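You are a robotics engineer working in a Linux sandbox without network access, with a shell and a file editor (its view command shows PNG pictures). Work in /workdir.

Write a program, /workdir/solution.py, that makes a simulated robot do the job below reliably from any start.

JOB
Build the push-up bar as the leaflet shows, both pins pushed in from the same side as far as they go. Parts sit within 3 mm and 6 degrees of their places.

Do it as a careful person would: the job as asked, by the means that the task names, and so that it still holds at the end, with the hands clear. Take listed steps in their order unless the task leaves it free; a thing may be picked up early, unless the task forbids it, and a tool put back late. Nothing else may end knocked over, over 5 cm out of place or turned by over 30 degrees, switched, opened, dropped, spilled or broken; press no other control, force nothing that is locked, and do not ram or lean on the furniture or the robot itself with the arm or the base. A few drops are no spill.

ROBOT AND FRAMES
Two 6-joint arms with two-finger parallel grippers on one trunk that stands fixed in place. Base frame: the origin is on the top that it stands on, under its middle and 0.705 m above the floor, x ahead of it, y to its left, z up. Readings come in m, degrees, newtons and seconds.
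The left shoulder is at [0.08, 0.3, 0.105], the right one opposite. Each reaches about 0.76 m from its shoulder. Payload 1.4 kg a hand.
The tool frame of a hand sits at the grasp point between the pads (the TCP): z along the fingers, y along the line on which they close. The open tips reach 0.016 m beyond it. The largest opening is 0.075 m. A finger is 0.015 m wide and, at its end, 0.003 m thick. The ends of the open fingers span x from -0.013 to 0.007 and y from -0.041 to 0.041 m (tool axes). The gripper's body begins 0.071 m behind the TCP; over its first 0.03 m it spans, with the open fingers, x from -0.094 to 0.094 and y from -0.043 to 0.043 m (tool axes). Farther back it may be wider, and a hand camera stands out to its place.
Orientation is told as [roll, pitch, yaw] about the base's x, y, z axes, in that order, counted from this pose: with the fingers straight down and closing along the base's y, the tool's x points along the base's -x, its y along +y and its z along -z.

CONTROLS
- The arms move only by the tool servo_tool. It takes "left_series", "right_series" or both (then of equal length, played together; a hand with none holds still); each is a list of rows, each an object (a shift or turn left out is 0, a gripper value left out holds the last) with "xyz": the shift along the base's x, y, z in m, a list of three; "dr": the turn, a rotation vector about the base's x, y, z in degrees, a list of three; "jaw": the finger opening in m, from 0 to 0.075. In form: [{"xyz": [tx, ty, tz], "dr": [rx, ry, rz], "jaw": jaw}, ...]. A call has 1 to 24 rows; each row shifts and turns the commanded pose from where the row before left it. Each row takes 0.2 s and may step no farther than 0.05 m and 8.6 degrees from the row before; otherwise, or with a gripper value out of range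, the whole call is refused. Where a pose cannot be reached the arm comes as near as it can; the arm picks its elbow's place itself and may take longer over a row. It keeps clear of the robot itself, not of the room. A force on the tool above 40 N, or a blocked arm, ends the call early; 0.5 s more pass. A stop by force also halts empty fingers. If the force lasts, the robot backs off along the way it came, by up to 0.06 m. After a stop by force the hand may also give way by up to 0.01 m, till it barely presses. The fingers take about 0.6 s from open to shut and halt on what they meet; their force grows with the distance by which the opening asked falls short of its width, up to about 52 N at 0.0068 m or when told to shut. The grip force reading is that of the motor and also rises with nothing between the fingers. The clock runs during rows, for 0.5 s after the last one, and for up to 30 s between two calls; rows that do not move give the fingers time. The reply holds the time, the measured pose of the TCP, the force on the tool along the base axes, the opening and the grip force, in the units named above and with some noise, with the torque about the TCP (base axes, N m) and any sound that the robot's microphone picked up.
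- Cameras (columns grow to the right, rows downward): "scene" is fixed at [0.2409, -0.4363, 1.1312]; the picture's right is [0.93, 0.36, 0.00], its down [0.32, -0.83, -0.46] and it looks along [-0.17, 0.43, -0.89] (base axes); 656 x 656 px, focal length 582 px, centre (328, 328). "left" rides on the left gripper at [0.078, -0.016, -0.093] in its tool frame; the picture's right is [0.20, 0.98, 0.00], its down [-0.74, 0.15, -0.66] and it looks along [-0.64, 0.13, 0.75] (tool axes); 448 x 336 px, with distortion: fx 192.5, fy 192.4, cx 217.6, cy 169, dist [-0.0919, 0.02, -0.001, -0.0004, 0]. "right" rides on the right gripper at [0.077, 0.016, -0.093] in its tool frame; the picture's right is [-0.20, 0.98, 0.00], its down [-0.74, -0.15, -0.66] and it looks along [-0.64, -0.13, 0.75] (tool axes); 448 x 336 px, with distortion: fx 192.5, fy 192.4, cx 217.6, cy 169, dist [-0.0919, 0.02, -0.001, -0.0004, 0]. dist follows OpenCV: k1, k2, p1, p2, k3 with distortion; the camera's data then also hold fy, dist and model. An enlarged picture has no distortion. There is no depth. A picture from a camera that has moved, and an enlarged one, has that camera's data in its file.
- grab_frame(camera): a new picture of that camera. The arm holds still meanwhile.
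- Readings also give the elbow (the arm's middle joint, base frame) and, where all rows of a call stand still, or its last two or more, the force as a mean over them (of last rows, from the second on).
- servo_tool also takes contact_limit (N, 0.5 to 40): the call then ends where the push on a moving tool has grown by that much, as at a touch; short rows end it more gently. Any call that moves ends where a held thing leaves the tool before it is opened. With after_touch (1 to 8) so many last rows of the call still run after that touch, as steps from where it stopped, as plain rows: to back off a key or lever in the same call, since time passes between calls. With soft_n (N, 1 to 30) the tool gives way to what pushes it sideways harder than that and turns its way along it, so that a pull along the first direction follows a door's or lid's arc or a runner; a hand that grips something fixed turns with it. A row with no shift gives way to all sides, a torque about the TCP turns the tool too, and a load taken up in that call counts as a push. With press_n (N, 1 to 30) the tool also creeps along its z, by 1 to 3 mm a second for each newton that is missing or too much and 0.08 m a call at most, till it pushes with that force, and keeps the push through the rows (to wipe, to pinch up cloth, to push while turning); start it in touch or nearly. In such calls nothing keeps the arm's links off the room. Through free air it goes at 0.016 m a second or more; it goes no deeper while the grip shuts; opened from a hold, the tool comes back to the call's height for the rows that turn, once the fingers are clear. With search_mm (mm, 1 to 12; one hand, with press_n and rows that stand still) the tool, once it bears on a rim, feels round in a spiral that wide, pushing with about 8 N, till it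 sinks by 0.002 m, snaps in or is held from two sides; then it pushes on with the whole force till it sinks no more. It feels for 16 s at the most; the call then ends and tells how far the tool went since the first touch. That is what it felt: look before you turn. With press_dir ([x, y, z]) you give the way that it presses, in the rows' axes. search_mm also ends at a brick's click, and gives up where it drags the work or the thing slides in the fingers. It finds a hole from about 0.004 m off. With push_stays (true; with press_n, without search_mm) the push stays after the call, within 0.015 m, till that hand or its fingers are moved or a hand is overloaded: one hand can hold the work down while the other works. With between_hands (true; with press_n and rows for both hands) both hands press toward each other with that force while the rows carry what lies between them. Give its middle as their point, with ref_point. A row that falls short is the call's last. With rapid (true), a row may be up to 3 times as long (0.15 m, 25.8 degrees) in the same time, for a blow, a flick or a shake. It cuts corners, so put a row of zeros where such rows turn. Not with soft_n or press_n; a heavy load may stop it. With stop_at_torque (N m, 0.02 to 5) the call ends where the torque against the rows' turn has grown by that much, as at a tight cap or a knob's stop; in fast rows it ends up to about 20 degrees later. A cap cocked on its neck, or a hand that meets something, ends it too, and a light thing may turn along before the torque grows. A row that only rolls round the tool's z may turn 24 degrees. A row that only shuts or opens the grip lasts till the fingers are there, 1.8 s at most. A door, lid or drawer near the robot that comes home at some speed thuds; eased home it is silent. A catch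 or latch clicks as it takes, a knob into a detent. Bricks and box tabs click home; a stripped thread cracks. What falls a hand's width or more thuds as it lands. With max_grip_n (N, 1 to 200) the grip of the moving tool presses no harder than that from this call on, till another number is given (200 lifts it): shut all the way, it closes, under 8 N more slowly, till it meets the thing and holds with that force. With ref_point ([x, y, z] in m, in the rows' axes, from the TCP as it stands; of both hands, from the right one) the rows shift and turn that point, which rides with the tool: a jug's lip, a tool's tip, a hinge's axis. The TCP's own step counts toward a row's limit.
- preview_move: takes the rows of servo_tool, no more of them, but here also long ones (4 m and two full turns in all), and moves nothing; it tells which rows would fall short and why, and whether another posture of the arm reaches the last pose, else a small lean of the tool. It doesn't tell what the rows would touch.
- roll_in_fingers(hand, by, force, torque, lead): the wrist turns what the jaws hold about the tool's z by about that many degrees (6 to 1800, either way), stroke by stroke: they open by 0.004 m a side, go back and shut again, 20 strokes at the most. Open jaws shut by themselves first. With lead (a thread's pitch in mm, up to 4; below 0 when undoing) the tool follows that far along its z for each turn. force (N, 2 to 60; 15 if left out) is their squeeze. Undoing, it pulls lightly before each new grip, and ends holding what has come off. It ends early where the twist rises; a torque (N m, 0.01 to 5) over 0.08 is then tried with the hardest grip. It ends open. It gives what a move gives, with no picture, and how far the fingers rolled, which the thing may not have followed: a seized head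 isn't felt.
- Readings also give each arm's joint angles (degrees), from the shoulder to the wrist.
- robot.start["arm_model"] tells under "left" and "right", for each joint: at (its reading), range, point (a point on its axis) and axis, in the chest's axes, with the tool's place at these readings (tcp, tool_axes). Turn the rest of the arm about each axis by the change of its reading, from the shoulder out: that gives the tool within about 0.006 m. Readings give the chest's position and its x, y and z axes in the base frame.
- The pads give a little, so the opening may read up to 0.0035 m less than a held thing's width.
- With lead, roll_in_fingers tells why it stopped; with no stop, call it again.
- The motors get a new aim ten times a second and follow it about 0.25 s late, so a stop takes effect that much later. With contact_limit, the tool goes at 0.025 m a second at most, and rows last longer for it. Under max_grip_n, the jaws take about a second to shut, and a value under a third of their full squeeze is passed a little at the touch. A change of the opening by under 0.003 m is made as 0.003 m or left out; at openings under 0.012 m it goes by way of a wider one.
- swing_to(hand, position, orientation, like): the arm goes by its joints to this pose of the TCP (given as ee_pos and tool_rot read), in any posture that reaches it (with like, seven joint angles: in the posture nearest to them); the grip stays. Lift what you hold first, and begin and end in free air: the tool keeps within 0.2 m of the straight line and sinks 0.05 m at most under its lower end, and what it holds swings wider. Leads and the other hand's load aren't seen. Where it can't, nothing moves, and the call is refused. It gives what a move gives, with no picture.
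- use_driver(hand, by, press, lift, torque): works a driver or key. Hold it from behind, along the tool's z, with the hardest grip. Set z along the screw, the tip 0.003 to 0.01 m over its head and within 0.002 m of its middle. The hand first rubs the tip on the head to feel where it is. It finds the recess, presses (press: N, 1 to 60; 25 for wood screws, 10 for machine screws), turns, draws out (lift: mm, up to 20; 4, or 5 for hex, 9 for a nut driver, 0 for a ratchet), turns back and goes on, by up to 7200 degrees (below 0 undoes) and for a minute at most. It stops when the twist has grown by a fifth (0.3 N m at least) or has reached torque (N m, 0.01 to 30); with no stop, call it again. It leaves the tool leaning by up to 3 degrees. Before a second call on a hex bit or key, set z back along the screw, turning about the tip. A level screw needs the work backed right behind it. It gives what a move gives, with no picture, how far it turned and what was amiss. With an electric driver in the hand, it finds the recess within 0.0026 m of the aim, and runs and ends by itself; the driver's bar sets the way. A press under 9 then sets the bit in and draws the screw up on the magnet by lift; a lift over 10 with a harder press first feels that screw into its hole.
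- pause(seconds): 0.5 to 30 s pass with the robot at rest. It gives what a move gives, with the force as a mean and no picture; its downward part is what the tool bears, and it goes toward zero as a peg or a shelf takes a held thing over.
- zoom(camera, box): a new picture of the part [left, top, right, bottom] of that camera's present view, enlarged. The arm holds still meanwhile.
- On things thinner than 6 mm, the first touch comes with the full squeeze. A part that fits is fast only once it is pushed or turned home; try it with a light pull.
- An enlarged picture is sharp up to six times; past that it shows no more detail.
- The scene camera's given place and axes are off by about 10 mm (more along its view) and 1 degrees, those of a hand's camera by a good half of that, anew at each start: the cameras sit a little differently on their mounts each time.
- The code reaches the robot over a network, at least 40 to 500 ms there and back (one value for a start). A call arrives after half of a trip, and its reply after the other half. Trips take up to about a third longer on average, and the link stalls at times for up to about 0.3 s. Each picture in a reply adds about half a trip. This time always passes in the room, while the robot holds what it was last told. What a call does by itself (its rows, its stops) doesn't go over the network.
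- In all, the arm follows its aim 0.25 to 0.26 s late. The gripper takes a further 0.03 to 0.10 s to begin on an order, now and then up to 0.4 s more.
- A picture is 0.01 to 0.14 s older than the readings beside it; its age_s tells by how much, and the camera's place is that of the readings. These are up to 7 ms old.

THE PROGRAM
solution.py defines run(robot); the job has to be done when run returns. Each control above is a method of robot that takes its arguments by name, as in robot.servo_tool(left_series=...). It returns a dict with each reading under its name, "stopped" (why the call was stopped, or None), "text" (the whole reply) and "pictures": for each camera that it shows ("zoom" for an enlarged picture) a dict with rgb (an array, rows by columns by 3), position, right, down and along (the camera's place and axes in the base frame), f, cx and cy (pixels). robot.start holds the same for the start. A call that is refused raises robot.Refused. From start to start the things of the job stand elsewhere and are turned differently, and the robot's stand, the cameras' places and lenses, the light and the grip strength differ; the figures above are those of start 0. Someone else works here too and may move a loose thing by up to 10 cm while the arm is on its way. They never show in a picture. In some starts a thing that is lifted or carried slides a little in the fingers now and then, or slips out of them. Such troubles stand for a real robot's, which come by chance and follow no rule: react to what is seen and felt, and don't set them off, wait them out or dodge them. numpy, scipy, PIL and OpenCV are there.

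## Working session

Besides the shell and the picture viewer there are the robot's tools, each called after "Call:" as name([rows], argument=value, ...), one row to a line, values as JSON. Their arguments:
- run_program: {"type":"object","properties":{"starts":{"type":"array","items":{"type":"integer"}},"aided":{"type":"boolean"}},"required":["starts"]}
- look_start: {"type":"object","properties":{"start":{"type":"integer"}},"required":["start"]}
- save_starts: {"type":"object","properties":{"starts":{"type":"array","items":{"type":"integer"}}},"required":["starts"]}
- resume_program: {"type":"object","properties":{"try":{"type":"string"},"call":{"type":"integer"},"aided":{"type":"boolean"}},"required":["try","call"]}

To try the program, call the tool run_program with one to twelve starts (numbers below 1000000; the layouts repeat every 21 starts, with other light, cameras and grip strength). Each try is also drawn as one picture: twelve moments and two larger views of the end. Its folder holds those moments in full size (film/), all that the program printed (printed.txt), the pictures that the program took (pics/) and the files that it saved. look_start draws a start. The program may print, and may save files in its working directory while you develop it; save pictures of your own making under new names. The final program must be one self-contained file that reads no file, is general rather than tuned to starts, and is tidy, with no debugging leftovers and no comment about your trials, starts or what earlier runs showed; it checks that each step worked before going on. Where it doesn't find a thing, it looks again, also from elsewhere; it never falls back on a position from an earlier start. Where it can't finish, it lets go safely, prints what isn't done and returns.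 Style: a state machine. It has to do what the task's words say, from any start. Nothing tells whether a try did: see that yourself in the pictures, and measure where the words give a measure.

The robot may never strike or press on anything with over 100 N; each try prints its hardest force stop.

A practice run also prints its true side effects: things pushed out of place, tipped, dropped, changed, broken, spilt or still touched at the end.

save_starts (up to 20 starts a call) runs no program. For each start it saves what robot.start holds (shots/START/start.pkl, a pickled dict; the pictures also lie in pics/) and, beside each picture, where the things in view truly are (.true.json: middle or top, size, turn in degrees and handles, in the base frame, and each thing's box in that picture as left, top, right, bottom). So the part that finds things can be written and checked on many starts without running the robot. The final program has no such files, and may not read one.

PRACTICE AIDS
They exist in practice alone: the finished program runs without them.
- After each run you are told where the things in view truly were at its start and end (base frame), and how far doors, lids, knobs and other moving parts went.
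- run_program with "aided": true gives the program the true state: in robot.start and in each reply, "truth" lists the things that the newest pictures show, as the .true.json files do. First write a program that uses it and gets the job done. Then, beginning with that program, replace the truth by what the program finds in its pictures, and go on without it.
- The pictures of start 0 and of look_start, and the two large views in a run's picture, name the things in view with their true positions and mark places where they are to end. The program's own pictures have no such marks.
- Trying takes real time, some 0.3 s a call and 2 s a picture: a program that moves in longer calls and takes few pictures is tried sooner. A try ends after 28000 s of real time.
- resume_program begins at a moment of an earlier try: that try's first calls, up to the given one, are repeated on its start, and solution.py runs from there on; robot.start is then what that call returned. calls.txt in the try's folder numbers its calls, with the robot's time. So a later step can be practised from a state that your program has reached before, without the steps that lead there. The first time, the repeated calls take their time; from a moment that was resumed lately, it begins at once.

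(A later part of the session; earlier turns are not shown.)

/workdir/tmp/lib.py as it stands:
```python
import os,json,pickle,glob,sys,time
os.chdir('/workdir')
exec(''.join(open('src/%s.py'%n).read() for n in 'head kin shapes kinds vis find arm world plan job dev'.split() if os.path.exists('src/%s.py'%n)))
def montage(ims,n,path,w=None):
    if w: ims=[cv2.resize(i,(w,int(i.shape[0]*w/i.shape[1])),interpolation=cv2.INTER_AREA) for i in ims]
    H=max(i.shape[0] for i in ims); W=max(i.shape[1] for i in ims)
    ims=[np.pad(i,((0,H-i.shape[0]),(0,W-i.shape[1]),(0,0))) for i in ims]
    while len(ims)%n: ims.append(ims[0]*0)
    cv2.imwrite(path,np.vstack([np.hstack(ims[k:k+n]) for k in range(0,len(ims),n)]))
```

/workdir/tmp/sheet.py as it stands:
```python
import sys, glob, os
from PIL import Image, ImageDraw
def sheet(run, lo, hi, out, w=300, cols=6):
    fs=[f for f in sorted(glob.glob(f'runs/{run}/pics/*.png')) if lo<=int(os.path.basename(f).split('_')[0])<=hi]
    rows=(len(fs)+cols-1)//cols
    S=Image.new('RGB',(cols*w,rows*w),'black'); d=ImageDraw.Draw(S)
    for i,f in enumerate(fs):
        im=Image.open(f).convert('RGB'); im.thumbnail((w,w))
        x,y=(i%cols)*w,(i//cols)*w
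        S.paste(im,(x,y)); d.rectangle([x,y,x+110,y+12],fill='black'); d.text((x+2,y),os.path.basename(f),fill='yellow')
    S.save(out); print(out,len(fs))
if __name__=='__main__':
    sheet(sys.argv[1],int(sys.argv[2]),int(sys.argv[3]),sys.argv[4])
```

```bash
cd /workdir; cat src/arm.py src/kinds.py
```

```text
# -------------------------------------------------------------------- arms

class Drift:
    """Learns how the true tool pose departs from the read one. A Kalman filter holds offsets of
    the joints, of the foot and of the tool, and a rest that fades as the posture changes."""

    def __init__(self, hand):
        self.hand, self.q, self.mean = hand, None, np.zeros(24)
        self.rest = spread(2.0, 0.45)
        sizes = [np.radians([1.3, 1.6, 1.6, 2.6, 2.6, 2.6]) ** 2, np.diag(spread(4, 0.6)),
                 np.diag(spread(3.5, 0.6)), np.diag(self.rest)]
        self.covariance = self.at_first = np.diag(np.concatenate(sizes))

    def basis(self, q):
        foot, upper, fore, wrist, tool = links(self.hand, q)
        pivot = apply(tool, -WRIST_TO_TCP)
        axes = [EZ, upper[:3, 1], fore[:3, 1], wrist[:3, 1], wrist[:3, 0], tool[:3, 2], EX, EY, EZ]
        points = [link[:3, 3] for link in (foot, upper, fore, wrist)] + [pivot] * 2 + [foot[:3, 3]] * 3
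        back = tool[:3, :3].T
        turns = np.vstack([back @ np.cross(axes, tool[:3, 3] - points).T, back @ np.transpose(axes)])
        return np.hstack([turns, np.vstack([back, np.zeros((3, 3))]), np.eye(6), np.eye(6)]
                         )[:, [*range(6), 9, 10, 11, 6, 7, 8, *range(12, 24)]]

    def state_at(self, q):
        keep = np.ones(24)
        if self.q is not None:
            keep[18:] = math.exp(-np.sum((q - self.q) ** 2) / 45 ** 2)
        covariance = self.covariance * np.outer(keep, keep)
        covariance[18:, 18:] += (1 - keep[-1] ** 2) * self.rest + spread(0.6, 0.15)
        return self.mean * keep, covariance

    def error(self, q):
        return self.basis(q) @ self.state_at(q)[0]

    def doubt(self, q):
        basis = self.basis(q)
        return basis @ self.state_at(q)[1] @ basis.T

    def unsettle(self):
        """Trusts what has been learnt less."""
        self.covariance = 0.8 * self.covariance + 0.2 * self.at_first

    def learn(self, q, error, doubt):
        """Takes in the error and its covariance as a fit has left them."""
        (mean, covariance), basis = self.state_at(q), self.basis(q)
        before = basis @ covariance @ basis.T
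        gain = covariance @ basis.T @ np.linalg.inv(before)
        self.q, self.mean = q, mean + gain @ (error - basis @ mean)
        self.covariance = covariance - gain @ (before - doubt) @ gain.T


class Arm:
    """One arm with its hand and camera. Its joints stick until the command leads them by a
    friction band, so every move adds that lead, joint by joint, in the direction of travel."""

    def __init__(self, robot, hand):
        self.robot, self.hand, self.drift = robot, hand, Drift(hand)
        self.lens = robot.start["pictures"][hand]
        self.command = read_tool(robot.start, hand)
        self.mount = inv(self.command) @ camera_pose(self.lens)
        self.tool = Body("tool", palm_shape())
        box = Shape(margin=0.005).solid(corners((-0.014, 0.014), (-0.014, 0.014), (-0.028, 0)))
        self.camera = Body(hand, box, self.mount, self.tool)
        self.hold = Body("hold", parent=self.tool)
        self.fingers = [Body("finger", finger_shape(side), parent=self.tool) for side in (-1, 1)]
        self.links = [Body("link", shape) for shape in link_shapes()]
        self.bodies = [self.tool, self.camera, *self.fingers, *self.links]
        self.lead = np.array([[-0.45, -1.6, -1.2, -1.0, -0.95, -0.8], [0.45, 1.3, 0.6, 1.0, 0.95, 0.8]])
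        self.shut = self.jolted = False
        self.failures = []      # tool poses at which a step has come to nothing
        self.note(robot.start)

    def note(self, reply):
        self.reply, self.width = reply, reply[self.hand + "_grip_width"]
        for side, finger in zip((-1, 1), self.fingers):
            finger.local = pose([0, side * self.width / 2, 0])
        self.stands_at(read_tool(reply, self.hand))

    def stands_at(self, read):
        self.read, self.q = read, inverse(self.hand, read)
        self.tool.local = nudged(read, self.drift.error(self.q))
        for body, where in zip(self.links, links(self.hand, self.q)):
            body.local = where

    def ghost(self, q):
        """The arm's bodies as they would stand at other joint angles."""
        return [Body("link", body.shape, where) for body, where in zip([*self.links, self.tool], links(self.hand, q))]

    def fingertips(self):
        return np.vstack([finger.cloud()[:24] for finger in self.fingers])

    def learn(self, doubt):
        """Keeps what a fit has found out about the tool's true pose."""
        self.drift.learn(self.q, twist_to(self.read, self.tool.local), doubt)

    def joints_for(self, goal, rounds=3):
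        """The joint readings at which the tool truly is at the goal, or None."""
        q = inverse(self.hand, goal)
        for _ in range(rounds):
            if q is not None:
                q = inverse(self.hand, goal @ inv(nudged(np.eye(4), self.drift.error(q))))
        return q

    def lag(self):
        commanded = inverse(self.hand, self.command)
        return np.zeros(6) if commanded is None else commanded - self.q

    def play(self, commands, jaw=None):
        """Sends commanded poses, one row each."""
        for first in range(0, len(commands), 24):
            poses = [self.command, *commands[first:first + 24]]
            rows = [{"xyz": (b[:3, 3] - a[:3, 3]).tolist(),
                     "dr": np.degrees(rotvec(b[:3, :3] @ a[:3, :3].T)).tolist()}
                    for a, b in zip(poses, poses[1:])]
            if jaw is not None:
                rows[0]["jaw"] = float(jaw)
            self.note(self.robot.servo_tool(**{self.hand + "_series": rows}))
            self.command = poses[-1]
            if self.reply["stopped"] or "out of reach" in self.reply["text"]:
                self.command, self.jolted = self.read.copy(), True
                raise Setback("the %s arm was stopped: %s" % (self.hand, self.reply["stopped"] or "out of reach"))

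    def rebase(self):
        """After a stop the commanded pose is known only roughly; this sets it anew, if there is room."""
        goal, reply = self.read, self.reply
        with contextlib.suppress(self.robot.Refused):
            if self.jolted:
                self.note(self.robot.swing_to(hand=self.hand, position=list(reply[self.hand + "_ee_pos"]),
                                              orientation=list(reply[self.hand + "_tool_rot"])))
                self.command, self.jolted = goal, False

    def send(self, joints):
        """Commands the given joint angles one after the other, then lets the arm come to rest."""
        commands, last = [], self.command
        for q in joints:
            goal = forward(self.hand, np.clip(q, JOINT_LOW + 0.3, JOINT_HIGH - 0.3))
            distance, angle = gap(last, goal)
            count = max(1, math.ceil(max(distance / 0.048, angle / 8.3)))
            commands += [between(last, goal, (k + 1) / count) for k in range(count)]
            last = goal
        self.play(commands + [last] * 2)

    def follow(self, path, free=True):
        """Takes the joints through the given angles. Free moves teach the friction bands."""
        start, at, lag = self.q, self.q, self.lag()
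        moving = np.abs(np.array(path) - start).max(0) > [0.08, 0.1, 0.1, 0.15, 0.15, 0.25]
        way, run, joints = np.zeros(6), np.zeros(6), []
        for q in path:
            new = np.where(moving & (np.abs(q - at) > 1e-3), np.sign(q - at), way)
            way, run = new, np.where(new == way, run, 0) + np.abs(q - at)
            held = np.clip(lag, *(self.lead.mean(0) + 0.6 * (self.lead - self.lead.mean(0))))
            wanted = np.where(way == 0, held, np.where(way > 0, self.lead[1], self.lead[0]))
            if not joints and np.abs(wanted - lag).max() > 0.6:
                joints.append(at + lag + 0.85 * (wanted - lag))
            lag, at = wanted, np.where(way != 0, q, at)
            joints.append(at + lag)
        self.send(joints)
        for i, lag in enumerate(self.lag()):
            if free and way[i]:
                side, gain = int(way[i] > 0), 0.7 if run[i] > 1.2 else 0.3
                surprise = gain * np.clip(lag - self.lead[side, i], -1, 1)
                self.lead[side, i] += surprise
                self.lead[1 - side, i] += 0.6 * surprise

    def swing(self, path):
        """Follows a path of joint angles at travelling speed, easing in and out."""
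        path = np.array([self.q, *path])
        steps = np.diff(path, axis=0)
        marks = np.r_[0, np.cumsum(np.abs(steps / [4.5, 4.5, 5, 7, 7, 12]).max(1) + 1e-6)]
        count = max(2, math.ceil(marks[-1]))
        shares = np.r_[0.3, np.arange(1, count), count - 0.45, count - 0.15, count] / count
        self.follow(np.array([np.interp(shares * marks[-1], marks, q) for q in path.T]).T, not self.jolted)
        self.rebase()

    def line(self, goal, speed=0.06, free=True, overrun=-0.5):
        """Straight move of the tool to a true pose, which may lie so many degrees beyond a joint's stop."""
        start = self.tool.pose
        distance, angle = gap(start, goal)
        count = max(1, math.ceil(max(distance / (0.2 * speed), angle / (60 * speed))))
        shares = [(k + 1) / count for k in range(count)]
        if distance > 0.008:
            shares.insert(-1, 1 - 0.3 / count)
        path = [self.joints_for(between(start, goal, share)) for share in shares]
        if any(q is None for q in path) or joint_margin(path[-1]) < -overrun:
            raise Setback("the %s arm cannot reach there" % self.hand)
        self.follow(path, free)

    def relax(self):
        """Takes the strain off the joints, so that the hand stays put when it lets go."""
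        self.send([self.q + self.lead.mean(0)])

    def grip(self, opening):
        self.play([self.command], min(opening, 0.075))
        self.shut = opening == 0

# ------------------------------------------------------------------- kinds

@dataclass
class Grasp:
    pose: np.ndarray        # of the tool, in the part's frame
    width: float
    cost: float
    spare: float = 0.02     # how much wider than that the fingers open

    @property
    def opening(self):
        return self.width + self.spare


@dataclass
class Kind:
    """What is known about a sort of thing before it is seen."""
    name: str
    shape: Shape
    tint: tuple             # log red/green, log blue/green and log brightness, then their tolerances
    restings: list          # poses in which it can lie on a top, but for a turn about z
    twins: list = field(default_factory=lambda: [np.eye(4)])    # poses in which it looks the same
    grasps: list = field(default_factory=list)
    holders: list = field(default_factory=list)                 # its places in the tray
    makeshifts: list = field(default_factory=list)              # grasps for where it has fallen close to things
    layings: int = 1                                            # in how many of the restings it may be put down
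    rolls: bool = False                                         # whether it is round about its x but for its ends


def spin(axis, degrees):
    return pose(rotation=turn(axis, degrees))


def nearest_twin(kind, where, like):
    """Of the poses that look the same as where, the one turned least from like."""
    return max((where @ twin for twin in kind.twins), key=lambda t: (t[:3, :3] * like[:3, :3]).sum())


def leaning_grasp(point, degrees, reach=0.0, frame=np.eye(4)):
    """A tool that closes along the frame's y on a point which lies reach beyond its TCP,
    with the frame's -z that many degrees from the fingers toward the camera."""
    return frame @ pose(point, turn(EY, -degrees) @ TOOL_DOWN) @ pose([0, 0, -reach])


def upright_kind():
    def grasp(lean, height, width, cost, reach=0.006, aside=0.0, spare=0.02):
        point, frame = (math.copysign(aside, -lean), 0, height), spin(EZ, 90 * (width < 0.04))
        return Grasp(leaning_grasp(point, lean, reach, frame), width, cost + min(0.5, abs(lean - 27) / 90), spare)

    leans = range(-135, 136, 9)
    grasps = [grasp(lean, 0.07 if abs(lean) < 90 else 0.03, 0.05, 0.0, 0.0) for lean in leans]
    grasps += [grasp(lean, 0.05, 0.05, 0.1) for lean in leans]
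    grasps += [grasp(lean, 0.06, 0.05, 0.12, aside=0.004) for lean in leans if 40 < abs(lean) < 80]
    grasps += [grasp(lean, 0.05, 0.03, 0.2, 0.0) for lean in leans[::2] if abs(lean) > 25]
    grasps += [grasp(lean, 0.06, 0.03, 0.22, aside=0.008) for lean in leans if 30 < abs(lean) < 80]
    makeshifts = [grasp(side * lean, height, width, 0.25 + 10 * aside, 0.008, aside, 0.01)
                  for side in (-1, 1) for lean in range(54, 127, 18) for height in (0.015, 0.04, 0.06, 0.085)
                  for width in (0.05, 0.03) for aside in (0.008, 0.014)]
    restings = [pose([0, 0, 0.015], turn(EY, 90)), pose([0, 0, UPRIGHT_HALF], turn(EX, 90)),
                pose([0, 0, TENON]), pose([0, 0, UPRIGHT_TOP], turn(EX, 180))]
    return Kind("upright", upright_shape(), (0.19, -0.38, 0.35, 0.1, 0.15, 0.4), restings,
                [spin(EZ, 0), spin(EZ, 180)], grasps,
                [pose([x, 0.055, RACK_TOP + 0.0005]) for x in RACK_XS], makeshifts, 3)


def bar_kind():
    def grasps(xs, rolls, reach, cost, spare):
        return [Grasp(leaning_grasp((x, 0, 0), lean, reach, spin(EX, roll)), 2 * BAR_RADIUS,
                      cost + abs(lean) / 120 + abs(roll) / 400 + abs(x + 0.01) * 5, spare)
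                for x in xs for roll in rolls for lean in range(-36, 37, 12)]

    restings = [pose([0, 0, BAR_RADIUS], turn(EX, roll)) for roll in (0, 45, 90, 135)]
    return Kind("grip bar", bar_shape(), (0.33, -0.26, -0.25, 0.1, 0.1, 0.35), restings,
                [spin(EZ, a) @ spin(EX, b) for a in (0, 180) for b in (0, 180)],
                grasps((-0.02, 0.02), range(-90, 90, 6), 0.007, 0.0, 0.02),
                [pose([0, -0.055, TRAY_FLOOR + BAR_RADIUS])],
                grasps((-0.075, -0.045, 0, 0.045, 0.075), range(-90, 90, 15), 0.011, 0.3, 0.008), rolls=True)


def pin_kind():
    """Where it lies along a wall, the hand comes down off centre, and one finger wedges it away."""
    leans = [-110, -100, -90, -75, -60, -52, -45, 0, 45, 52, 60, 75, 83, 90, 97, 104, 111, 118]
    grasps = [Grasp(leaning_grasp((0, 0, 0.012), lean, 0.009), 2 * PIN_RADIUS, abs(lean) / 300) for lean in leans]
    makeshifts = [Grasp(leaning_grasp((0, 0, z), side * lean, 0.0125), width, 0.6, spare)
                  for z, width, spare in ((0.01, 2 * PIN_RADIUS, 0.008), (-0.014, 0.008, 0.01), (-0.04, 0.008, 0.01))
                  for side in (-1, 1) for lean in (50, 70, 90, 110, 130)]
    wedges = ((0.01, 2 * PIN_RADIUS, 0.004), (0.01, 2 * PIN_RADIUS, 0.007), (-0.012, 0.008, 0.005))
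    makeshifts += [Grasp(leaning_grasp((0, side * aside, z), lean, 0.0125), width, 0.5 + 50 * aside, 0.008)
                   for z, width, aside in wedges for side in (-1, 1) for lean in (-110, -90, -70, 70, 90, 110)]
    restings = [pose([0, 0, PIN_RADIUS], turn(EY, 85)), pose([0, 0, PIN_HEAD], turn(EY, 180))]
    return Kind("pin", pin_shape(), (0.95, -0.1, -0.5, 0.3, 0.25, 0.6), restings,
                [spin(EZ, a) for a in range(0, 360, 10)], grasps,
                [pose([x, 0.055, TRAY_FLOOR + PIN_SHAFT]) for x in PIN_HOLDER_XS], makeshifts)


def sole_kind():
    return Kind("sole", sole_shape(), (0.0, 0.02, -0.5, 0.14, 0.14, 0.45), [pose([0, 0, SOLE_HEIGHT])],
                [spin(EZ, 0), spin(EZ, 180)])


def tray_kind():
    return Kind("tray", tray_shape(), (-0.3, 0.25, -0.2, 0.2, 0.17, 0.5), [np.eye(4)])


class Thing(Body):
    def __init__(self, kind, local=None, parent=None):
        super().__init__(kind.name, kind.shape, local, parent)
        self.kind = kind
        self.lies = False       # whether it lies loose on a flat top
        self.vague = False      # whether its pose has been found in one picture alone
        self.misleads = 0       # how often such a pose has not held in a second picture

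    def can_roll(self):
        return self.kind.rolls and (self.lies or self.parent is None)
```

```bash
cd /workdir; ls -t tmp/*.py | head -14; for f in $(ls -t tmp/*.py | grep -v -e sheet -e m031 -e final | head -4); do echo "## $f"; cat $f; done; nproc
```

```text
tmp/sheet2.py
tmp/m031.py
tmp/sheet.py
tmp/v30.py
tmp/final.py
tmp/b7.py
tmp/e1.py
tmp/b6.py
tmp/b5.py
tmp/b4.py
tmp/b3.py
tmp/b2.py
tmp/b1.py
tmp/a6.py
## tmp/v30.py
import numpy as np
R={20:((.184,-.021,45),(.183,-.021,.102),[(.108,-.095,.113,-.099),(.258,.053,.262,.049)]),
43:((.222,.054,63),(.222,.055,.102),[(.174,-.039,.179,-.041),(.271,.147,.276,.144)]),
45:((.211,-.041,32),(.21,-.04,.102),[(.121,-.096,.124,-.102),(.299,.015,.302,.01)]),
46:((.213,.004,47),(.213,.004,.102),[(.141,-.073,.146,-.077),(.285,.081,.289,.076)]),
49:((.209,-.015,64),(.208,-.015,.102),[(.162,-.109,.167,-.112),(.255,.079,.26,.077)]),
50:((.253,.051,22),(.252,.051,.102),[(.156,.011,.158,.005),(.35,.091,.352,.086)]),
51:((.169,-.046,48),(.169,-.046,.102),[(.098,-.124,.103,-.129),(.239,.032,.244,.028)]),
52:((.2,.026,45),(.2,.027,.102),[(.125,-.048,.13,-.052),(.273,.101,.278,.096)]),
53:((.193,-.008,36),(.193,-.007,.102),[(.108,-.069,.112,-.074),(.278,.054,.281,.049)]),
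54:((.167,-.064,63),(.166,-.065,.102),[(.118,-.158,.124,-.161),(.215,.029,.22,.026)]),
55:((.166,-.083,72),(.166,-.082,.102),[(.133,-.182,.139,-.184),(.199,.017,.204,.015)]),
56:((.247,.038,24),(.247,.038,.102),[(.151,-.005,.154,-.011),(.342,.082,.345,.076)])}
for k,(s,b,ps) in R.items():
    a=np.radians(s[2]); ex=np.array([np.cos(a),np.sin(a)]); ey=np.array([-ex[1],ex[0]])
    print(k,'bar off',(1000*np.array([(np.array(b[:2])-s[:2])@e for e in(ex,ey)])).round(1),'pins along hole (home = -6.0)',[round(1000*float((np.array(p[2:])-p[:2])@ey),1) for p in ps],'surveys',open('runs/030_start%d/calls.txt'%k).read().count('grab_frame'))
## tmp/b7.py
exec(open('/workdir/tmp/rp.py').read())
class Stop(Exception): pass
_c=World.confirm
def conf(self,t):
    was=t.local; o=_c(self,t); d=mmdeg(twist_to(was,t.local))
    if np.abs(d).max()>0 or not o: print('  ',t.name,o,d.round(1))
    return o
World.confirm=conf
def stop(*a): raise Stop
Job.seek=stop
for run,n in [('026_start118',221),('026_start122',451),('026_start122',499),('026_start119',566),('026_start114',654),('026_start115',425),('026_start120',276),('025_start11',60)]:
    fs=[f for f in sorted(glob.glob('runs/%s/ck_*_SURVEY.pkl'%run)) if int(f.split('ck_')[1][:3])>=n]
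    n=int(fs[0].split('ck_')[1][:3]); print(run,n)
    j,st,rb=load('runs/'+run,n)
    try: j.take_stock(); print('   ',[bool(s.part) for s in j.seats])
    except (Stop,AssertionError,Setback,AttributeError) as e: print('   ',type(e).__name__,[s.part and s.is_filled_by(s.part) for s in j.seats])
## tmp/e1.py
exec(open('/workdir/tmp/ed.py').read())
sub('world','''WOBBLY = spread''','''SHOVED = spread((3, 3, 0.2), (0.05, 0.05, 3))
WOBBLY = spread''')
sub('world','''        Match(pictures, [thing], {thing: self.play(thing)}, self.blockers())
        rolled''','''        Match(pictures, [thing], {thing: self.play(thing) if thing in self.parts else SHOVED}, self.blockers())
        rolled''')
sub('world','(0.0035 if seated else 0.001)','(0.0035 if seated else 0.0015)')
## tmp/b6.py
__name__='x'
exec(open('/workdir/tmp/a4.py').read())
for run,n in [('026_start123',437),('026_start124',383),('026_start115',439),('026_start106',151),('026_start118',370),('026_start119',573)]:
    j=fresh(ck(run,n,'RECOVER')); t=j.part; seat=next(s for s in j.seats if s.part is None)
    t0=time.time()
    try: p=j.plan(t,seat); print(run,'%.2f'%p.rating,p.planner.arm.hand,p.target.name,p.grasp.width,p.grasp.pose[:3,3],(t.pose@p.twin@p.grasp.pose)[:3,2],end=' ')
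    except Setback as e: print(run,e,end=' ')
    print('%.0fs'%(time.time()-t0))
2
```

```bash
cd /workdir; cat src/world.py; sed -n 292,326p src/job.py; python3 tmp/sheet.py 031_start229 296 368 tmp/sb/229.png
```

```text
# -------------------------------------------------------------------- world

FLAT = spread((0.8, 0.8, 0.2), (0.05, 0.05, 0.3))
SHOVED = spread((3, 3, 0.2), (0.05, 0.05, 3))
WOBBLY = spread(0.5, (1.0, 0.8, 0.8))
IN_PLACE = spread((2, 2, 1.5), 2)
LYING = spread((3, 3, 0.4), (0.5, 0.5, 3))      # in the base frame
LEANING = spread(4, 6)
VAGUE = spread(7, 7)
ROLLING = spread(0, (5, 0, 0))
IN_FINGERS = spread((2.5, 1.5, 2.5), (1.2, 3.5, 1.2))
SLID = spread((6, 1.5, 6), (1.5, 12, 1.5))
STEADY = spread(0.5, 0.25)
SEEN, CLEARLY_SEEN = 0.55, 0.85     # shares of a thing's edges that a picture bears out
PIXELS_PER_M = 2400


def around(point, radius):
    return point + corners(*[(-radius, radius)] * 3)


class World:
    """The robot and the things as they are believed to stand, kept in line with pictures."""

    def __init__(self, robot):
        self.robot = robot
        self.arms = {hand: Arm(robot, hand) for hand in SIDE}
        self.lens = robot.start["pictures"]["scene"]
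        self.eye = Body("scene", local=camera_pose(self.lens))
        self.stand = Body("stand", stand_shape())
        self.sole, self.tray = Thing(sole_kind()), Thing(tray_kind())
        self.parts = [Thing(kind, holder, self.tray) for kind in (upright_kind(), bar_kind(), pin_kind())
                      for holder in kind.holders]
        self.sole.lies = self.tray.lies = True
        self.known = set(self.parts)
        self.at_first = None        # the scene camera's picture before anything was touched

    def things(self):
        """The things whose places are known."""
        return [thing for thing in (self.sole, self.tray, *self.parts)
                if all(link in self.known for link in thing.chain() if isinstance(link, Thing))]

    def family(self, body):
        return [thing for thing in self.things() if body in thing.chain()]

    def machine(self):
        return [self.stand, *self.arms["left"].bodies, *self.arms["right"].bodies]

    def blockers(self):
        return self.machine() + self.things()

    def play(self, thing):
        """How far a thing that is not held may be from where it is believed to be."""
        axes = block_diag(*[thing.pose[:3, :3]] * 2)
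        return (axes.T @ LYING @ axes if thing.lies else IN_PLACE) + thing.can_roll() * ROLLING

    def ground(self, points):
        """Heights of the flat tops under some points."""
        tops = Solids([self.stand, *(thing for thing in (self.sole, self.tray) if thing in self.known)])
        return np.max([z * (tops.distance(level(points[:, :2], z - 0.001)) < 0)
                       for z in (TRAY_FLOOR, RACK_TOP, SOLE_HEIGHT)], axis=0)

    # ---- taking pictures

    def zoom(self, points, arm=None):
        """A picture of these points, by the arm's camera or else the scene camera."""
        camera, lens = (arm.camera, arm.lens) if arm else (self.eye, self.lens)
        size = np.array(lens["rgb"].shape[1::-1])
        rays = np.clip(project(camera, 1.0, 0.0, points)[0], -1.4, 1.4)
        rays *= 1 + lens.get("dist", [0.0])[0] * (rays ** 2).sum(1, keepdims=True).clip(0, 1.5)
        pixels = np.clip(rays * lens["f"] + [lens["cx"], lens["cy"]], 0, size)
        low, high = pixels.min(0), pixels.max(0)
        needed = 1.15 * ((high - low) / size).max() + 0.03
        fine_enough = lens["f"] / np.linalg.norm(points.mean(0) - camera.pose[:3, 3]) / PIXELS_PER_M
        span = np.floor(size * np.clip(max(needed, fine_enough), 0.17, 1))
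        corner = np.floor(np.clip((low + high - span) / 2, 0, size - span))
        box = [int(v) for v in (*corner, *(corner + span))]
        data = self.robot.zoom(camera=camera.name, box=box)["pictures"]["zoom"]
        if arm:     # it may have crept on since its last move
            arm.stands_at(camera_pose(data) @ inv(arm.mount))
        return Picture(data, camera)

    def overview(self):
        return Picture(self.robot.grab_frame(camera="scene")["pictures"]["scene"], self.eye)

    def sees(self, pictures, *bodies):
        """Whether the pictures show the bodies where they are believed to be (None: not in view)."""
        blockers = self.blockers()
        shares, counts = np.array([support([picture], bodies, blockers) for picture in pictures]).T
        if counts.sum() <= 15:
            return None
        return bool(shares @ counts > SEEN * counts.sum() - 3 and (shares[counts > 60] > 0.35).all())

    # ---- fitting

    def look(self, arms, points, loose):
        """Takes pictures of the points and fits the hands, the sole, the tray and the loose bodies.
        Returns the hands and loose bodies that the pictures do not bear out."""
        pictures = [self.zoom(points, arm) for arm in arms]
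        if Solids(self.machine()).hide(self.eye, points).mean() < 0.75:
            pictures.append(self.zoom(points))
        return self.refit(arms, pictures, loose)

    def refit(self, arms, pictures, loose):
        things, tools = self.things(), [arm.tool for arm in arms]
        free = {arm.tool: arm.drift.doubt(arm.q) for arm in arms}
        free |= {thing: FLAT for thing in (self.sole, self.tray) if thing in things} | loose
        fixed = [body for body in (self.stand, *things)
                 if not any(arm.tool in body.chain() for arm in self.arms.values())]
        own = {body: self.family(body) or [body, self.sole] for body in free}
        before = {body: body.local for body in free}
        bodies = list(dict.fromkeys(itertools.chain(fixed, *(own[body] for body in loose))))
        for _ in range(2):
            doubts = Match(pictures, bodies, free, self.blockers(), (self.sole, self.tray)).doubts
            if not any(unroll(pictures, part, self.blockers()) for part in self.parts if part in loose):
                break
        verdicts = {body: self.sees(pictures, *own[body]) for body in free if body not in tools}
        verdicts |= {tool: self.sees([picture], *fixed) for tool, picture in zip(tools, pictures)}
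        missing = [body for body in (*tools, *loose) if verdicts[body] is False]
        for body in free:
            if not verdicts[body] or any(other in loose for other in missing):
                body.local = before[body]
            elif body in tools:
                arms[tools.index(body)].learn(doubts[body])
        return missing

    def aim_scene_camera(self):
        """Corrects the scene camera's place by the arms' base plates."""
        picture, machine, prior = self.overview(), self.machine(), self.eye.local
        Match([picture], [self.stand], {self.eye: spread((7, 7, 12), 0.9)}, machine)
        if support([picture], [self.stand], machine)[0] < SEEN:
            self.eye.local = prior

    def aim_hand_camera(self, arm, pictures):
        """Corrects a hand camera's place on its mount by the fingers."""
        hand = [arm.tool, *arm.fingers]
        Match(pictures, arm.fingers, {arm.camera: spread((3.5, 3.5, 7), 0.5)}, hand)
        if support(pictures, arm.fingers, hand)[0] < SEEN:
            arm.camera.local = arm.mount

    def level(self, pictures, loose):
        """Lays the sole and the tray flat, where they and the loose bodies suit the pictures best."""
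        things = [thing for thing in (self.sole, self.tray) if thing in self.known]
        free = {thing: spread((10, 10, 0.05), (0.02, 0.02, 2)) for thing in things} | loose
        priors = {body: body.local for body in free}
        for thing in things:
            where = thing.pose
            heading = spin(EZ, math.degrees(math.atan2(where[1, 0], where[0, 0])))
            priors[thing] = shifted(heading @ thing.kind.restings[0], where[:3, 3] * [1, 1, 0])
        fit(pictures, [self.stand, *self.things()], free, self.blockers(), (4, 4, 4, 3, 2, 2, 2), priors)

    # ---- finding

    def confirm(self, thing):
        """Whether a thing has a known place, and the scene camera shows nothing against it.
        It takes a clear shift across the line of sight to tell that a part has left its seat."""
        if thing not in self.things():
            return False
        was, cloud = thing.local, thing.cloud()
        pictures = [self.zoom(cloud)]
        Match(pictures, [thing], {thing: self.play(thing) if thing in self.parts else SHOVED}, self.blockers())
        rolled = unroll(pictures, thing, self.blockers())
        verdict = self.sees(pictures, thing)
        shifts = np.cross(thing.cloud() - cloud, unit(cloud.mean(0) - self.eye.pose[:3, 3]))
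        seated = self.sole in thing.chain()[1:]
        if not verdict or (np.linalg.norm(shifts, axis=1).max() < (0.0035 if seated else 0.0015) and not rolled):
            thing.local = was
        return verdict is not False

    def find(self, thing, picture, centre, radius, arm=None, hints=()):
        """Seeks a thing around a point of the picture, and makes sure of it in a closer picture,
        which is returned (None if it is not found). Hints are further poses to try."""
        was, parent, found = thing.pose, thing.parent, []
        for where, loose in self.guesses(thing, picture, centre, radius, hints):
            thing.place(nearest_twin(thing.kind, where, was))
            closer, family, thing.lies = self.zoom(thing.cloud(), arm), self.family(thing), loose
            if loose and thing in self.parts:
                self.bed(thing, closer)
            else:
                Match([closer], family, {thing: self.play(thing) + spread(3, 0.4)}, self.blockers())
            if (self.sees([closer], *family) and colour_match(closer, thing, self.blockers()) > 0.2
                    and not self.doubles(thing)):
                share, leans = support([closer], family, self.blockers())[0], loose and not thing.lies
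                found.append((share - 0.08 * leans, thing.pose, thing.lies, closer))
                if share > CLEARLY_SEEN or thing not in self.parts:
                    break
        if not found:
            thing.place(was, parent)
            self.known.discard(thing)
            return None
        _, thing.local, thing.lies, closer = max(found, key=lambda item: item[0])
        thing.vague = thing in self.parts
        return closer

    def guesses(self, thing, picture, centre, radius, hints):
        """The few poses of a thing that suit a picture best, each with whether it lies loose."""
        self.known.discard(thing)
        small = thing in self.parts
        places = propose(picture, thing, leanings(thing.kind) if radius < 0.1 else thing.kind.restings,
                         centre, radius, self.ground if small else lambda _: 0.0, self.covers(thing),
                         self.at_first if small else None)
        for where in places[:3]:
            middle = pose(apply(where, thing.shape.middle()))
            places.append(middle @ spin(EZ, 180) @ inv(middle) @ where)
        self.known.add(thing)
        family, ranked = self.family(thing), []
        for k, where in enumerate([*places, *hints]):
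            thing.place(where)
            thing.lies = k < len(places) or not small
            doubt = 4 * self.play(thing)
            if thing.lies and small:
                self.rest(thing, picture.camera)
                doubt += spread(0, 3)
            elif k >= len(places):
                explore(picture, family, thing, doubt, self.blockers(), np.random.default_rng(0))
            fit([picture], family, {thing: doubt}, self.blockers(), (4, 3, 2, 2), spacing=3.0)
            share, count = support([picture], family, self.blockers())
            merit = share * count / (count + 5) + 0.3 * colour_match(picture, thing, self.blockers())
            if not self.doubles(thing):
                ranked.append((merit, thing.pose, thing.lies))
        return distinct(thing.kind, [guess[1:] for guess in sorted(ranked, key=lambda guess: -guess[0])], 4)

    def covers(self, thing):
        """The bodies whose pictures are not to be taken for a thing's."""
        return self.machine() + [other for other in self.things() if other.kind is thing.kind and other is not thing]

    def doubles(self, thing):
        """Whether a thing has been put where another of its kind is."""
        return any(other is not thing and other.kind is thing.kind
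                   and np.linalg.norm(other.cloud().mean(0) - thing.cloud().mean(0)) < 0.012 for other in self.things())

    def rest(self, part, camera):
        """Slides a loose part along a camera's line of sight until it lies on what is under it."""
        cloud, ray, edges = part.cloud(), (part.pose - camera.pose)[:3, 3], part.shape.edges
        skin = apply(part.pose, np.linspace(edges[:, :3], edges[:, 3:6], 3, endpoint=False).reshape(-1, 3))
        floor = np.min([self.ground(cloud + shift) for shift in level(rectangle(0.008, 0.008), 0)], axis=0)
        others, lift = Solids([self.stand, *set(self.things()) - {part}]), (floor - cloud[:, 2]).max()
        sunk = 0.0025
        while others.distance(skin + lift * ray / ray[2]).min() < -sunk:
            lift, sunk = lift + 0.001, 0.0005
        part.place(shifted(part.pose, lift * ray / ray[2]))

    def bed(self, part, picture):
        """Fits a loose part to a picture. It may lie flat or lean on something."""
        blockers, best = self.blockers(), (-1.0, None)
        for doubt in (self.play(part) + spread(3, 0.4), LEANING):
            Match([picture], [part], {part: doubt}, blockers)
            unroll([picture], part, blockers)
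            for _ in range(2):
                self.rest(part, picture.camera)
                fit([picture], [part], {part: self.play(part) + spread(0, 1)}, blockers, (3, 2))
            share = support([picture], [part], blockers)[0]
            if share > best[0] + 0.05:
                best = (share, part.pose)
            if share > CLEARLY_SEEN:
                break
        part.local = best[1]
        part.lies = slant(part.kind, part.pose, part.kind.restings) < 3
            self.take_bearings(arm, centre, lambda camera, _: gap(camera.pose, pose(centre + 0.35 * EZ))[0], 2)
            yield world.zoom(around(centre, 0.3) * [1, 1, 0], arm), centre, 0.15, arm

    def seek(self, thing, overview):
        """Finds a thing that is not where it was. Returns a close picture of it.
        The scene camera is asked first, unless it has just been wrong about the thing."""
        world = self.world
        hints = [seat.back(0) for seat in self.seats if seat.kind is thing.kind]
        hints += [world.tray.pose @ holder for holder in thing.kind.holders]
        hints += [thing.pose] if thing in world.known else []
        world.known.discard(thing)
        leads = fresh_places(overview, world.at_first, thing, world.covers(thing)) if thing in world.parts else []
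        searches = [each(thing, leads, overview) for each in (self.scene_searches, self.hand_searches)]
        for picture, centre, radius, arm in itertools.chain(*searches[::-1 if thing.misleads % 2 else 1]):
            closer = world.find(thing, picture, centre, radius, arm, hints)
            if arm:
                self.park(arm)
            if closer and (arm is None or world.confirm(thing)):
                return closer
            world.known.discard(thing)
        raise Setback("the %s is nowhere to be seen" % thing.name, 16)

    def take_stock(self):
        """With the hands out of the way, makes sure of every thing's place and of the seats."""
        world = self.world
        self.clear_hands()
        overview = world.overview()
        for seat in self.seats:
            self.straighten(seat)
        moved = [thing for thing in (world.sole, world.tray) if not world.confirm(thing)]
        closer = [self.seek(thing, overview) for thing in moved]
        if moved:
            world.level([overview, *closer], {} if self.keep_out else {world.eye: spread((6, 6, 10), 0.6)})
        if not self.keep_out:
            self.map_table()
tmp/sb/229.png 39
```

View /workdir/tmp/sb/229.png

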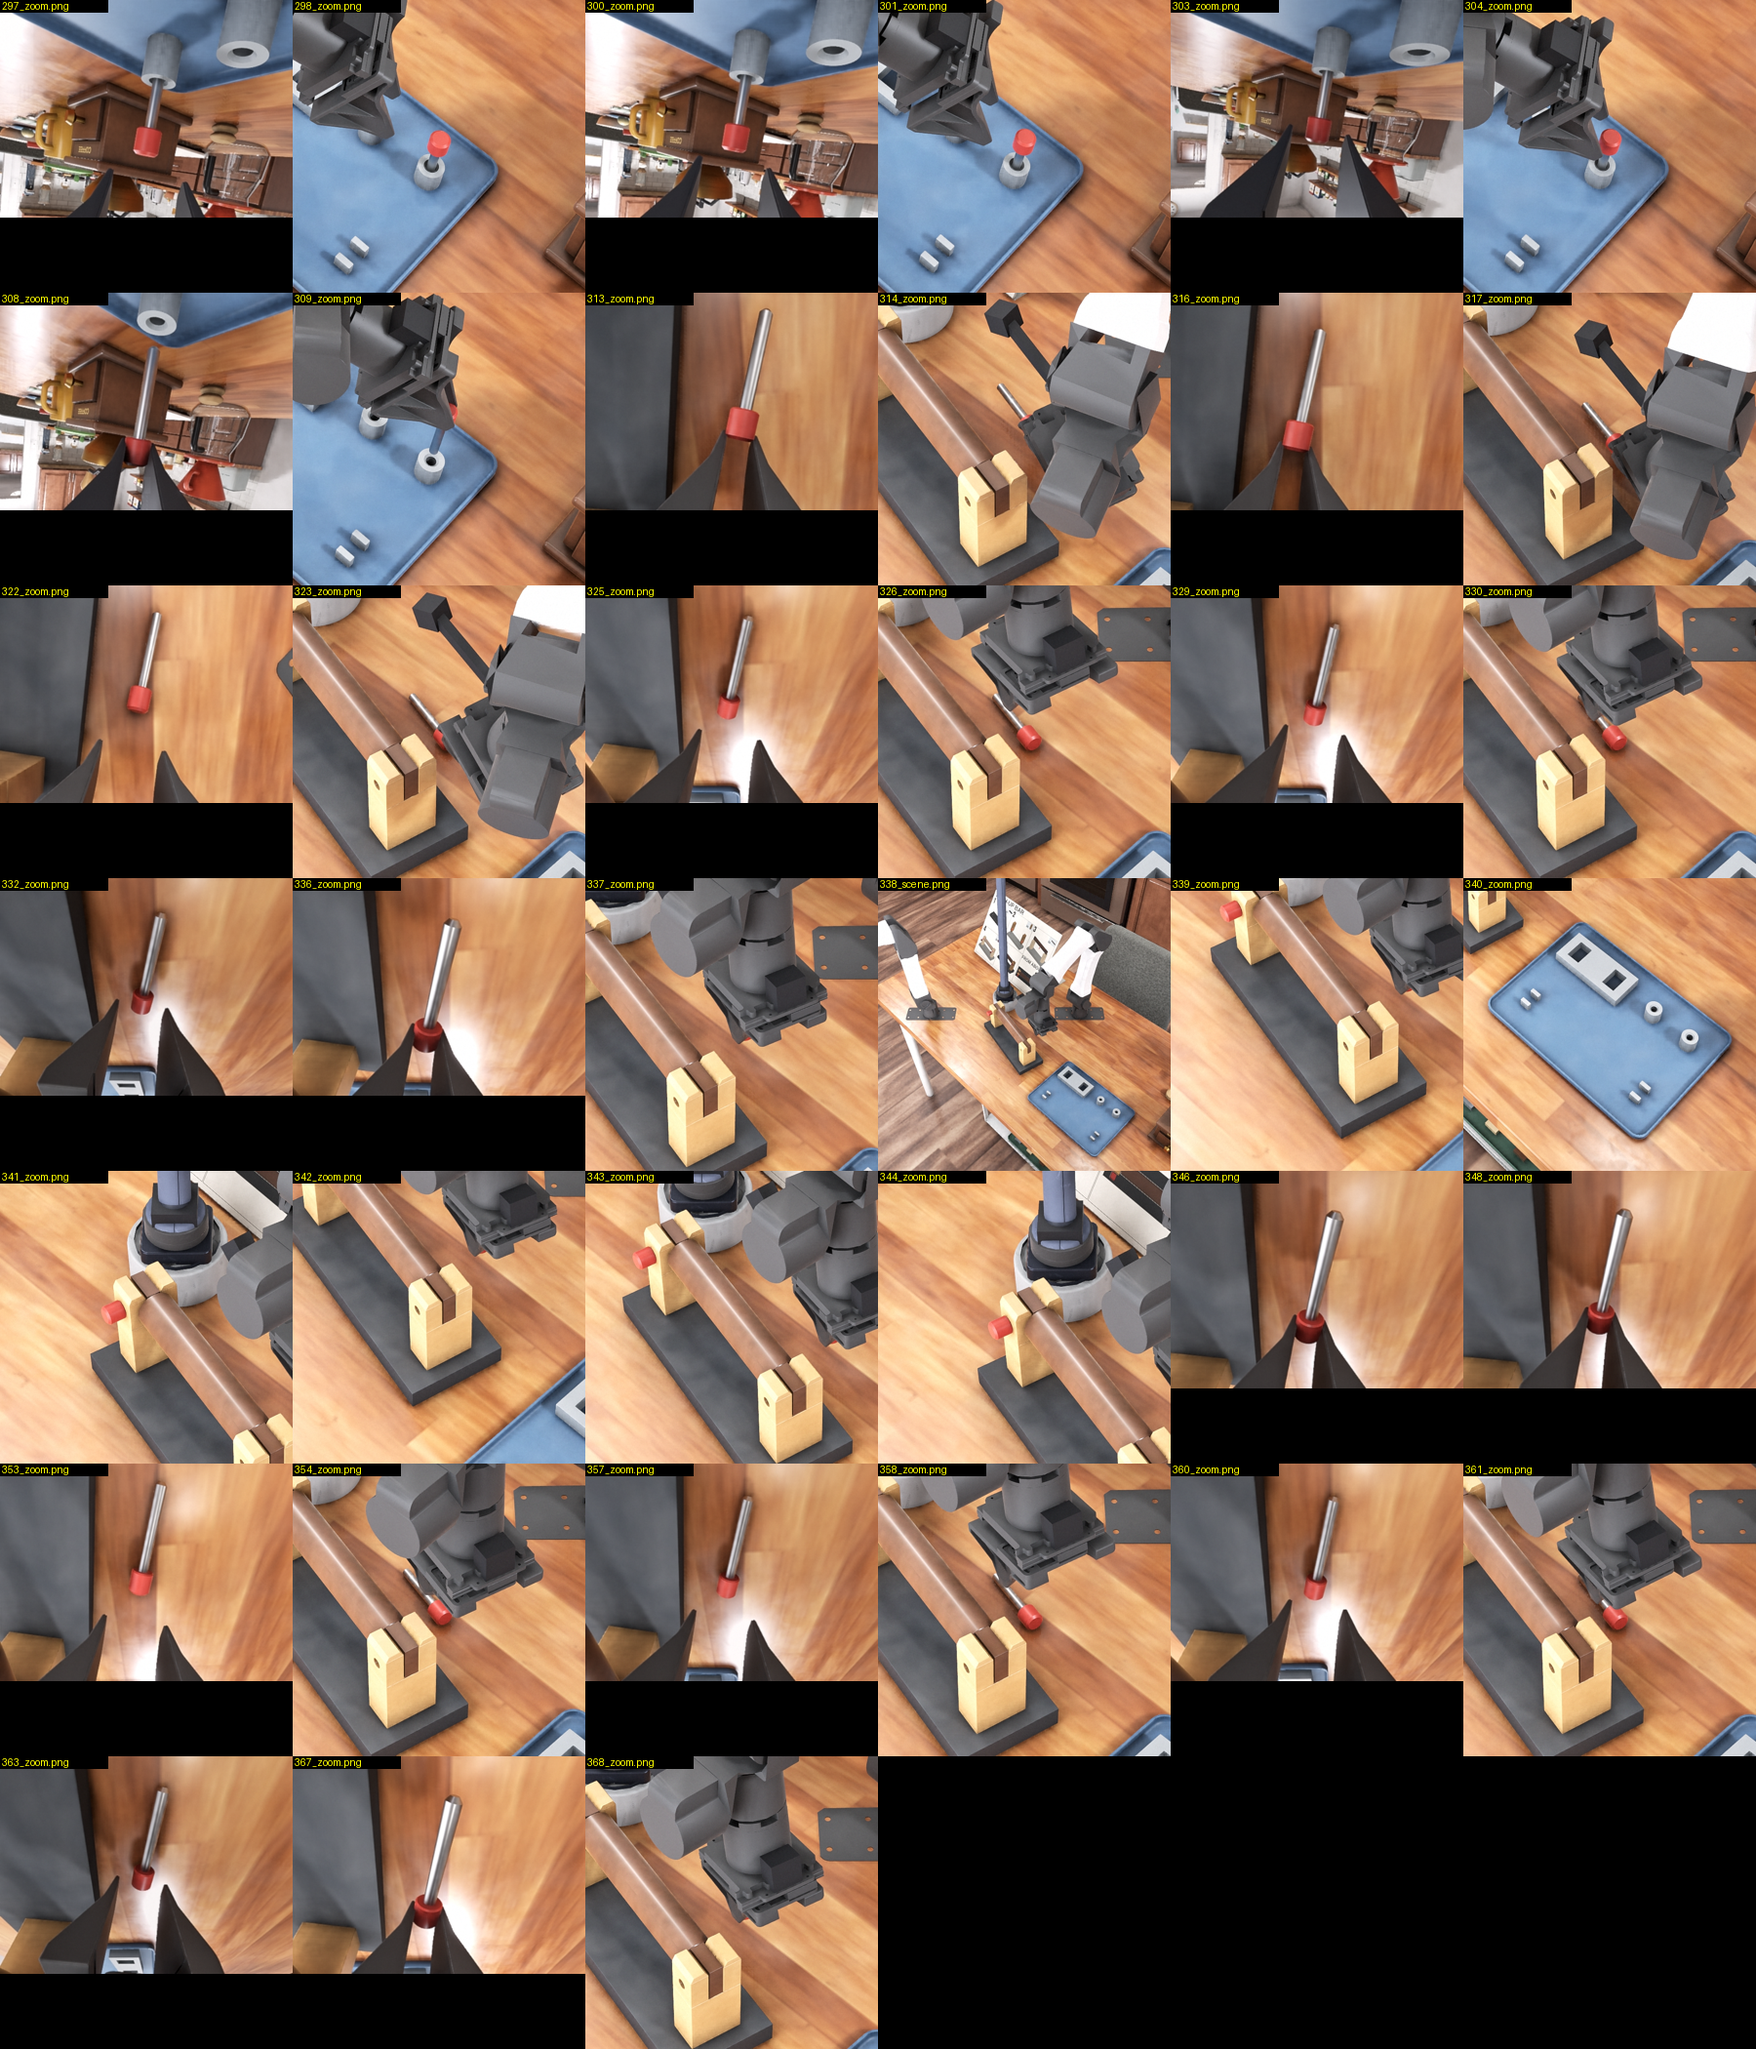

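```bash
cd /workdir; cat tmp/rp.py tmp/a4.py tmp/ed.py; cat runs/031_start229/pics/336_zoom.json; echo; ls runs/031_start229/pics/000*; cat runs/031_start229/pics/000_left.json; sed -n 250,299p runs/031_start229/calls.txt | awk '{printf "%s:%s:%s  ", $1,$2,substr($4,1,2)} END{print ""}'
```

```text
"""replay helpers"""
exec(open('/workdir/tmp/lib.py').read())
import types
_m=types.ModuleType('_sol'); sys.modules['_sol']=_m
for _k,_v in list(globals().items()):
    if isinstance(_v,type): setattr(_m,_k,_v)
class Replay:
    class Refused(Exception): pass
    def __init__(self,run,at=0):
        self.dir=glob.glob('runs/%03d_*'%run)[0] if isinstance(run,int) else run
        self.log=pickle.load(open(self.dir+'/log.pkl','rb'))
        js=sorted(glob.glob(self.dir+'/pics/*.json')); pool=[(j,json.load(open(j))) for j in js if 'true' not in j]
        self.files={}
        for i,(name,kw,r) in enumerate(self.log):
            for k,p in r.get('pictures',{}).items():
                for j,d in pool:
                    if j.endswith('_%s.json'%k) and abs(d['f']-p['f'])<.02 and abs(d['cx']-p['cx'])<.02 and np.abs(np.subtract(d['position'],p['position'])).max()<1e-4:
                        self.files[i,k]=j[:-5]+'.png'; pool.remove((j,d)); break
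        self.n=at; self.start=self.reply(0)
    def reply(self,i):
        r=dict(self.log[i][2]); r['pictures']={k:dict(p,rgb=cv2.imread(self.files[i,k])[:,:,::-1].copy()) for k,p in r.get('pictures',{}).items() if (i,k) in self.files}
        return r
    def __getattr__(self,name):
        if name.startswith('__'): raise AttributeError(name)
        def f(**kw):
            self.n+=1
            assert self.log[self.n][0]==name,(self.n,self.log[self.n][0],name)
            return self.reply(self.n)
        return f
def load(run,n,base=0):
    """job at checkpoint n of a run, with a replaying robot (base: first call of a resumed run)"""
    rb=Replay(run,n-base)
    class U(pickle.Unpickler):
        def persistent_load(self,i): return rb
    job,state=U(open(sorted(glob.glob(rb.dir+'/ck_%03d_*.pkl'%n))[-1],'rb')).load()
    return job,State[state],rb
def ck(run,n,state='*'):
    class U(pickle.Unpickler):
        def persistent_load(self,i): return None
    return U(open(sorted(glob.glob('runs/%s/ck_%03d_%s.pkl'%(run,n,state)))[-1],'rb')).load()[0]
def who(pl,q,width,bodies,load=()):
    """which body is nearest"""
    tool=nudged(forward(pl.arm.hand,q),pl.arm.drift.error(q))
    far=Body('far',Shape().solid(corners((9,10),(9,10),(9,10))))
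    out=[(Planner(pl.arm,[b],[far]).rate_joints(q,tool,width,load),b.name) for b in bodies]
    return min(out)
Picture.__setstate__=lambda self,s:self.__init__(*s) if isinstance(s,tuple) else self.__dict__.update(s)
exec(open('/workdir/tmp/rp.py').read())
def fresh(j):
    w=j.world
    for t,nk in zip(w.things(),[None]*9): pass
    for t in [w.sole,w.tray,*w.parts]:
        nk={'sole':sole_kind,'tray':tray_kind,'upright':upright_kind,'grip bar':bar_kind,'pin':pin_kind}[t.name]()
        t.kind.__dict__.update(nk.__dict__); t.shape=t.kind.shape; t.__dict__.setdefault('vague',False); t.__dict__.setdefault('misleads',0)
    w.stand.shape=stand_shape()
    for a in w.arms.values():
        for b,s in zip(a.links,link_shapes()): b.shape=s
        for b,s in zip(a.fingers,(-1,1)): b.shape=finger_shape(s)
        a.tool.shape=palm_shape()
    return j
if __name__=='__main__':
    j=fresh(ck('025_start10',140,'RECOVER')); t=j.part; print(t.pose, j.arm.failures)
    for pl in j.planners(t):
        t0=time.time(); tk=pl.takes(t); print(pl.arm.hand,len(tk),[(round(p.rating,2),p.grasp.width,(t.pose@p.twin@p.grasp.pose)[:3,2].round(1).tolist()) for p in best_first(tk)[:6]],time.time()-t0)
    t0=time.time()
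    try: p=j.plan(t,j.seats[1]); print(p.rating,p.planner.arm.hand,p.target.name)
    except Setback as e: print(e)
    print(time.time()-t0)
    j=fresh(ck('025_start1',82,'SURVEY')); print(j.planner(j.helper).route(j.parking(j.helper),j.helper.width)[-1])
def sub(path, old, new):
    path='/workdir/src/%s.py'%path; s=open(path).read(); assert s.count(old)==1,(path,old,s.count(old)); open(path,'w').write(s.replace(old,new))
def cut(path,a,b,new):
    path='/workdir/src/%s.py'%path; s=open(path).read(); i=s.index(a); j=s.index(b,i) if b else len(s); open(path,'w').write(s[:i]+new+s[j:])
{"position": [0.1241, 0.0904, 0.1329], "right": [-0.5551, 0.8313, 0.0293], "down": [0.5246, 0.3226, 0.7879], "along": [0.6455, 0.4527, -0.6151], "f": 283.5, "cx": 207.6, "cy": 274.8, "age_s": 0.077}
runs/031_start229/pics/000_left.json
runs/031_start229/pics/000_left.png
runs/031_start229/pics/000_right.json
runs/031_start229/pics/000_right.png
runs/031_start229/pics/000_scene.json
runs/031_start229/pics/000_scene.png
{"position": [0.3207, 0.2773, 0.2444], "right": [-0.2101, 0.9775, -0.0152], "down": [0.7402, 0.1691, 0.6508], "along": [0.6387, 0.1255, -0.7592], "f": 192.5, "cx": 217.6, "cy": 169.0, "fy": 192.4, "dist": [-0.0919, 0.02, -0.001, -0.0004, 0], "model": "radial", "age_s": 0.07}250:364.0:zo  251:364.1:zo  252:366.8:se  253:369.2:se  254:369.3:zo  255:369.4:zo  256:376.8:se  257:380.6:se  258:390.9:se  259:392.7:se  260:392.8:zo  261:392.9:zo  262:394.9:se  263:395.0:zo  264:395.1:zo  265:397.3:se  266:397.4:zo  267:397.6:zo  268:399.9:se  269:400.8:se  270:403.0:se  271:403.1:zo  272:403.2:zo  273:409.8:se  274:412.6:se  275:412.6:zo  276:412.8:zo  277:415.9:se  278:416.0:zo  279:416.1:zo  280:419.4:se  281:420.6:se  282:421.6:se  283:424.0:se  284:424.1:zo  285:424.2:zo  286:431.6:se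  287:431.7:zo  288:431.9:zo  289:435.9:se  290:436.0:zo  291:436.1:zo  292:440.4:se  293:440.5:zo  294:443.4:se  295:444.4:se  296:446.6:se  297:446.6:zo  298:446.8:zo  299:447.5:gr  
```

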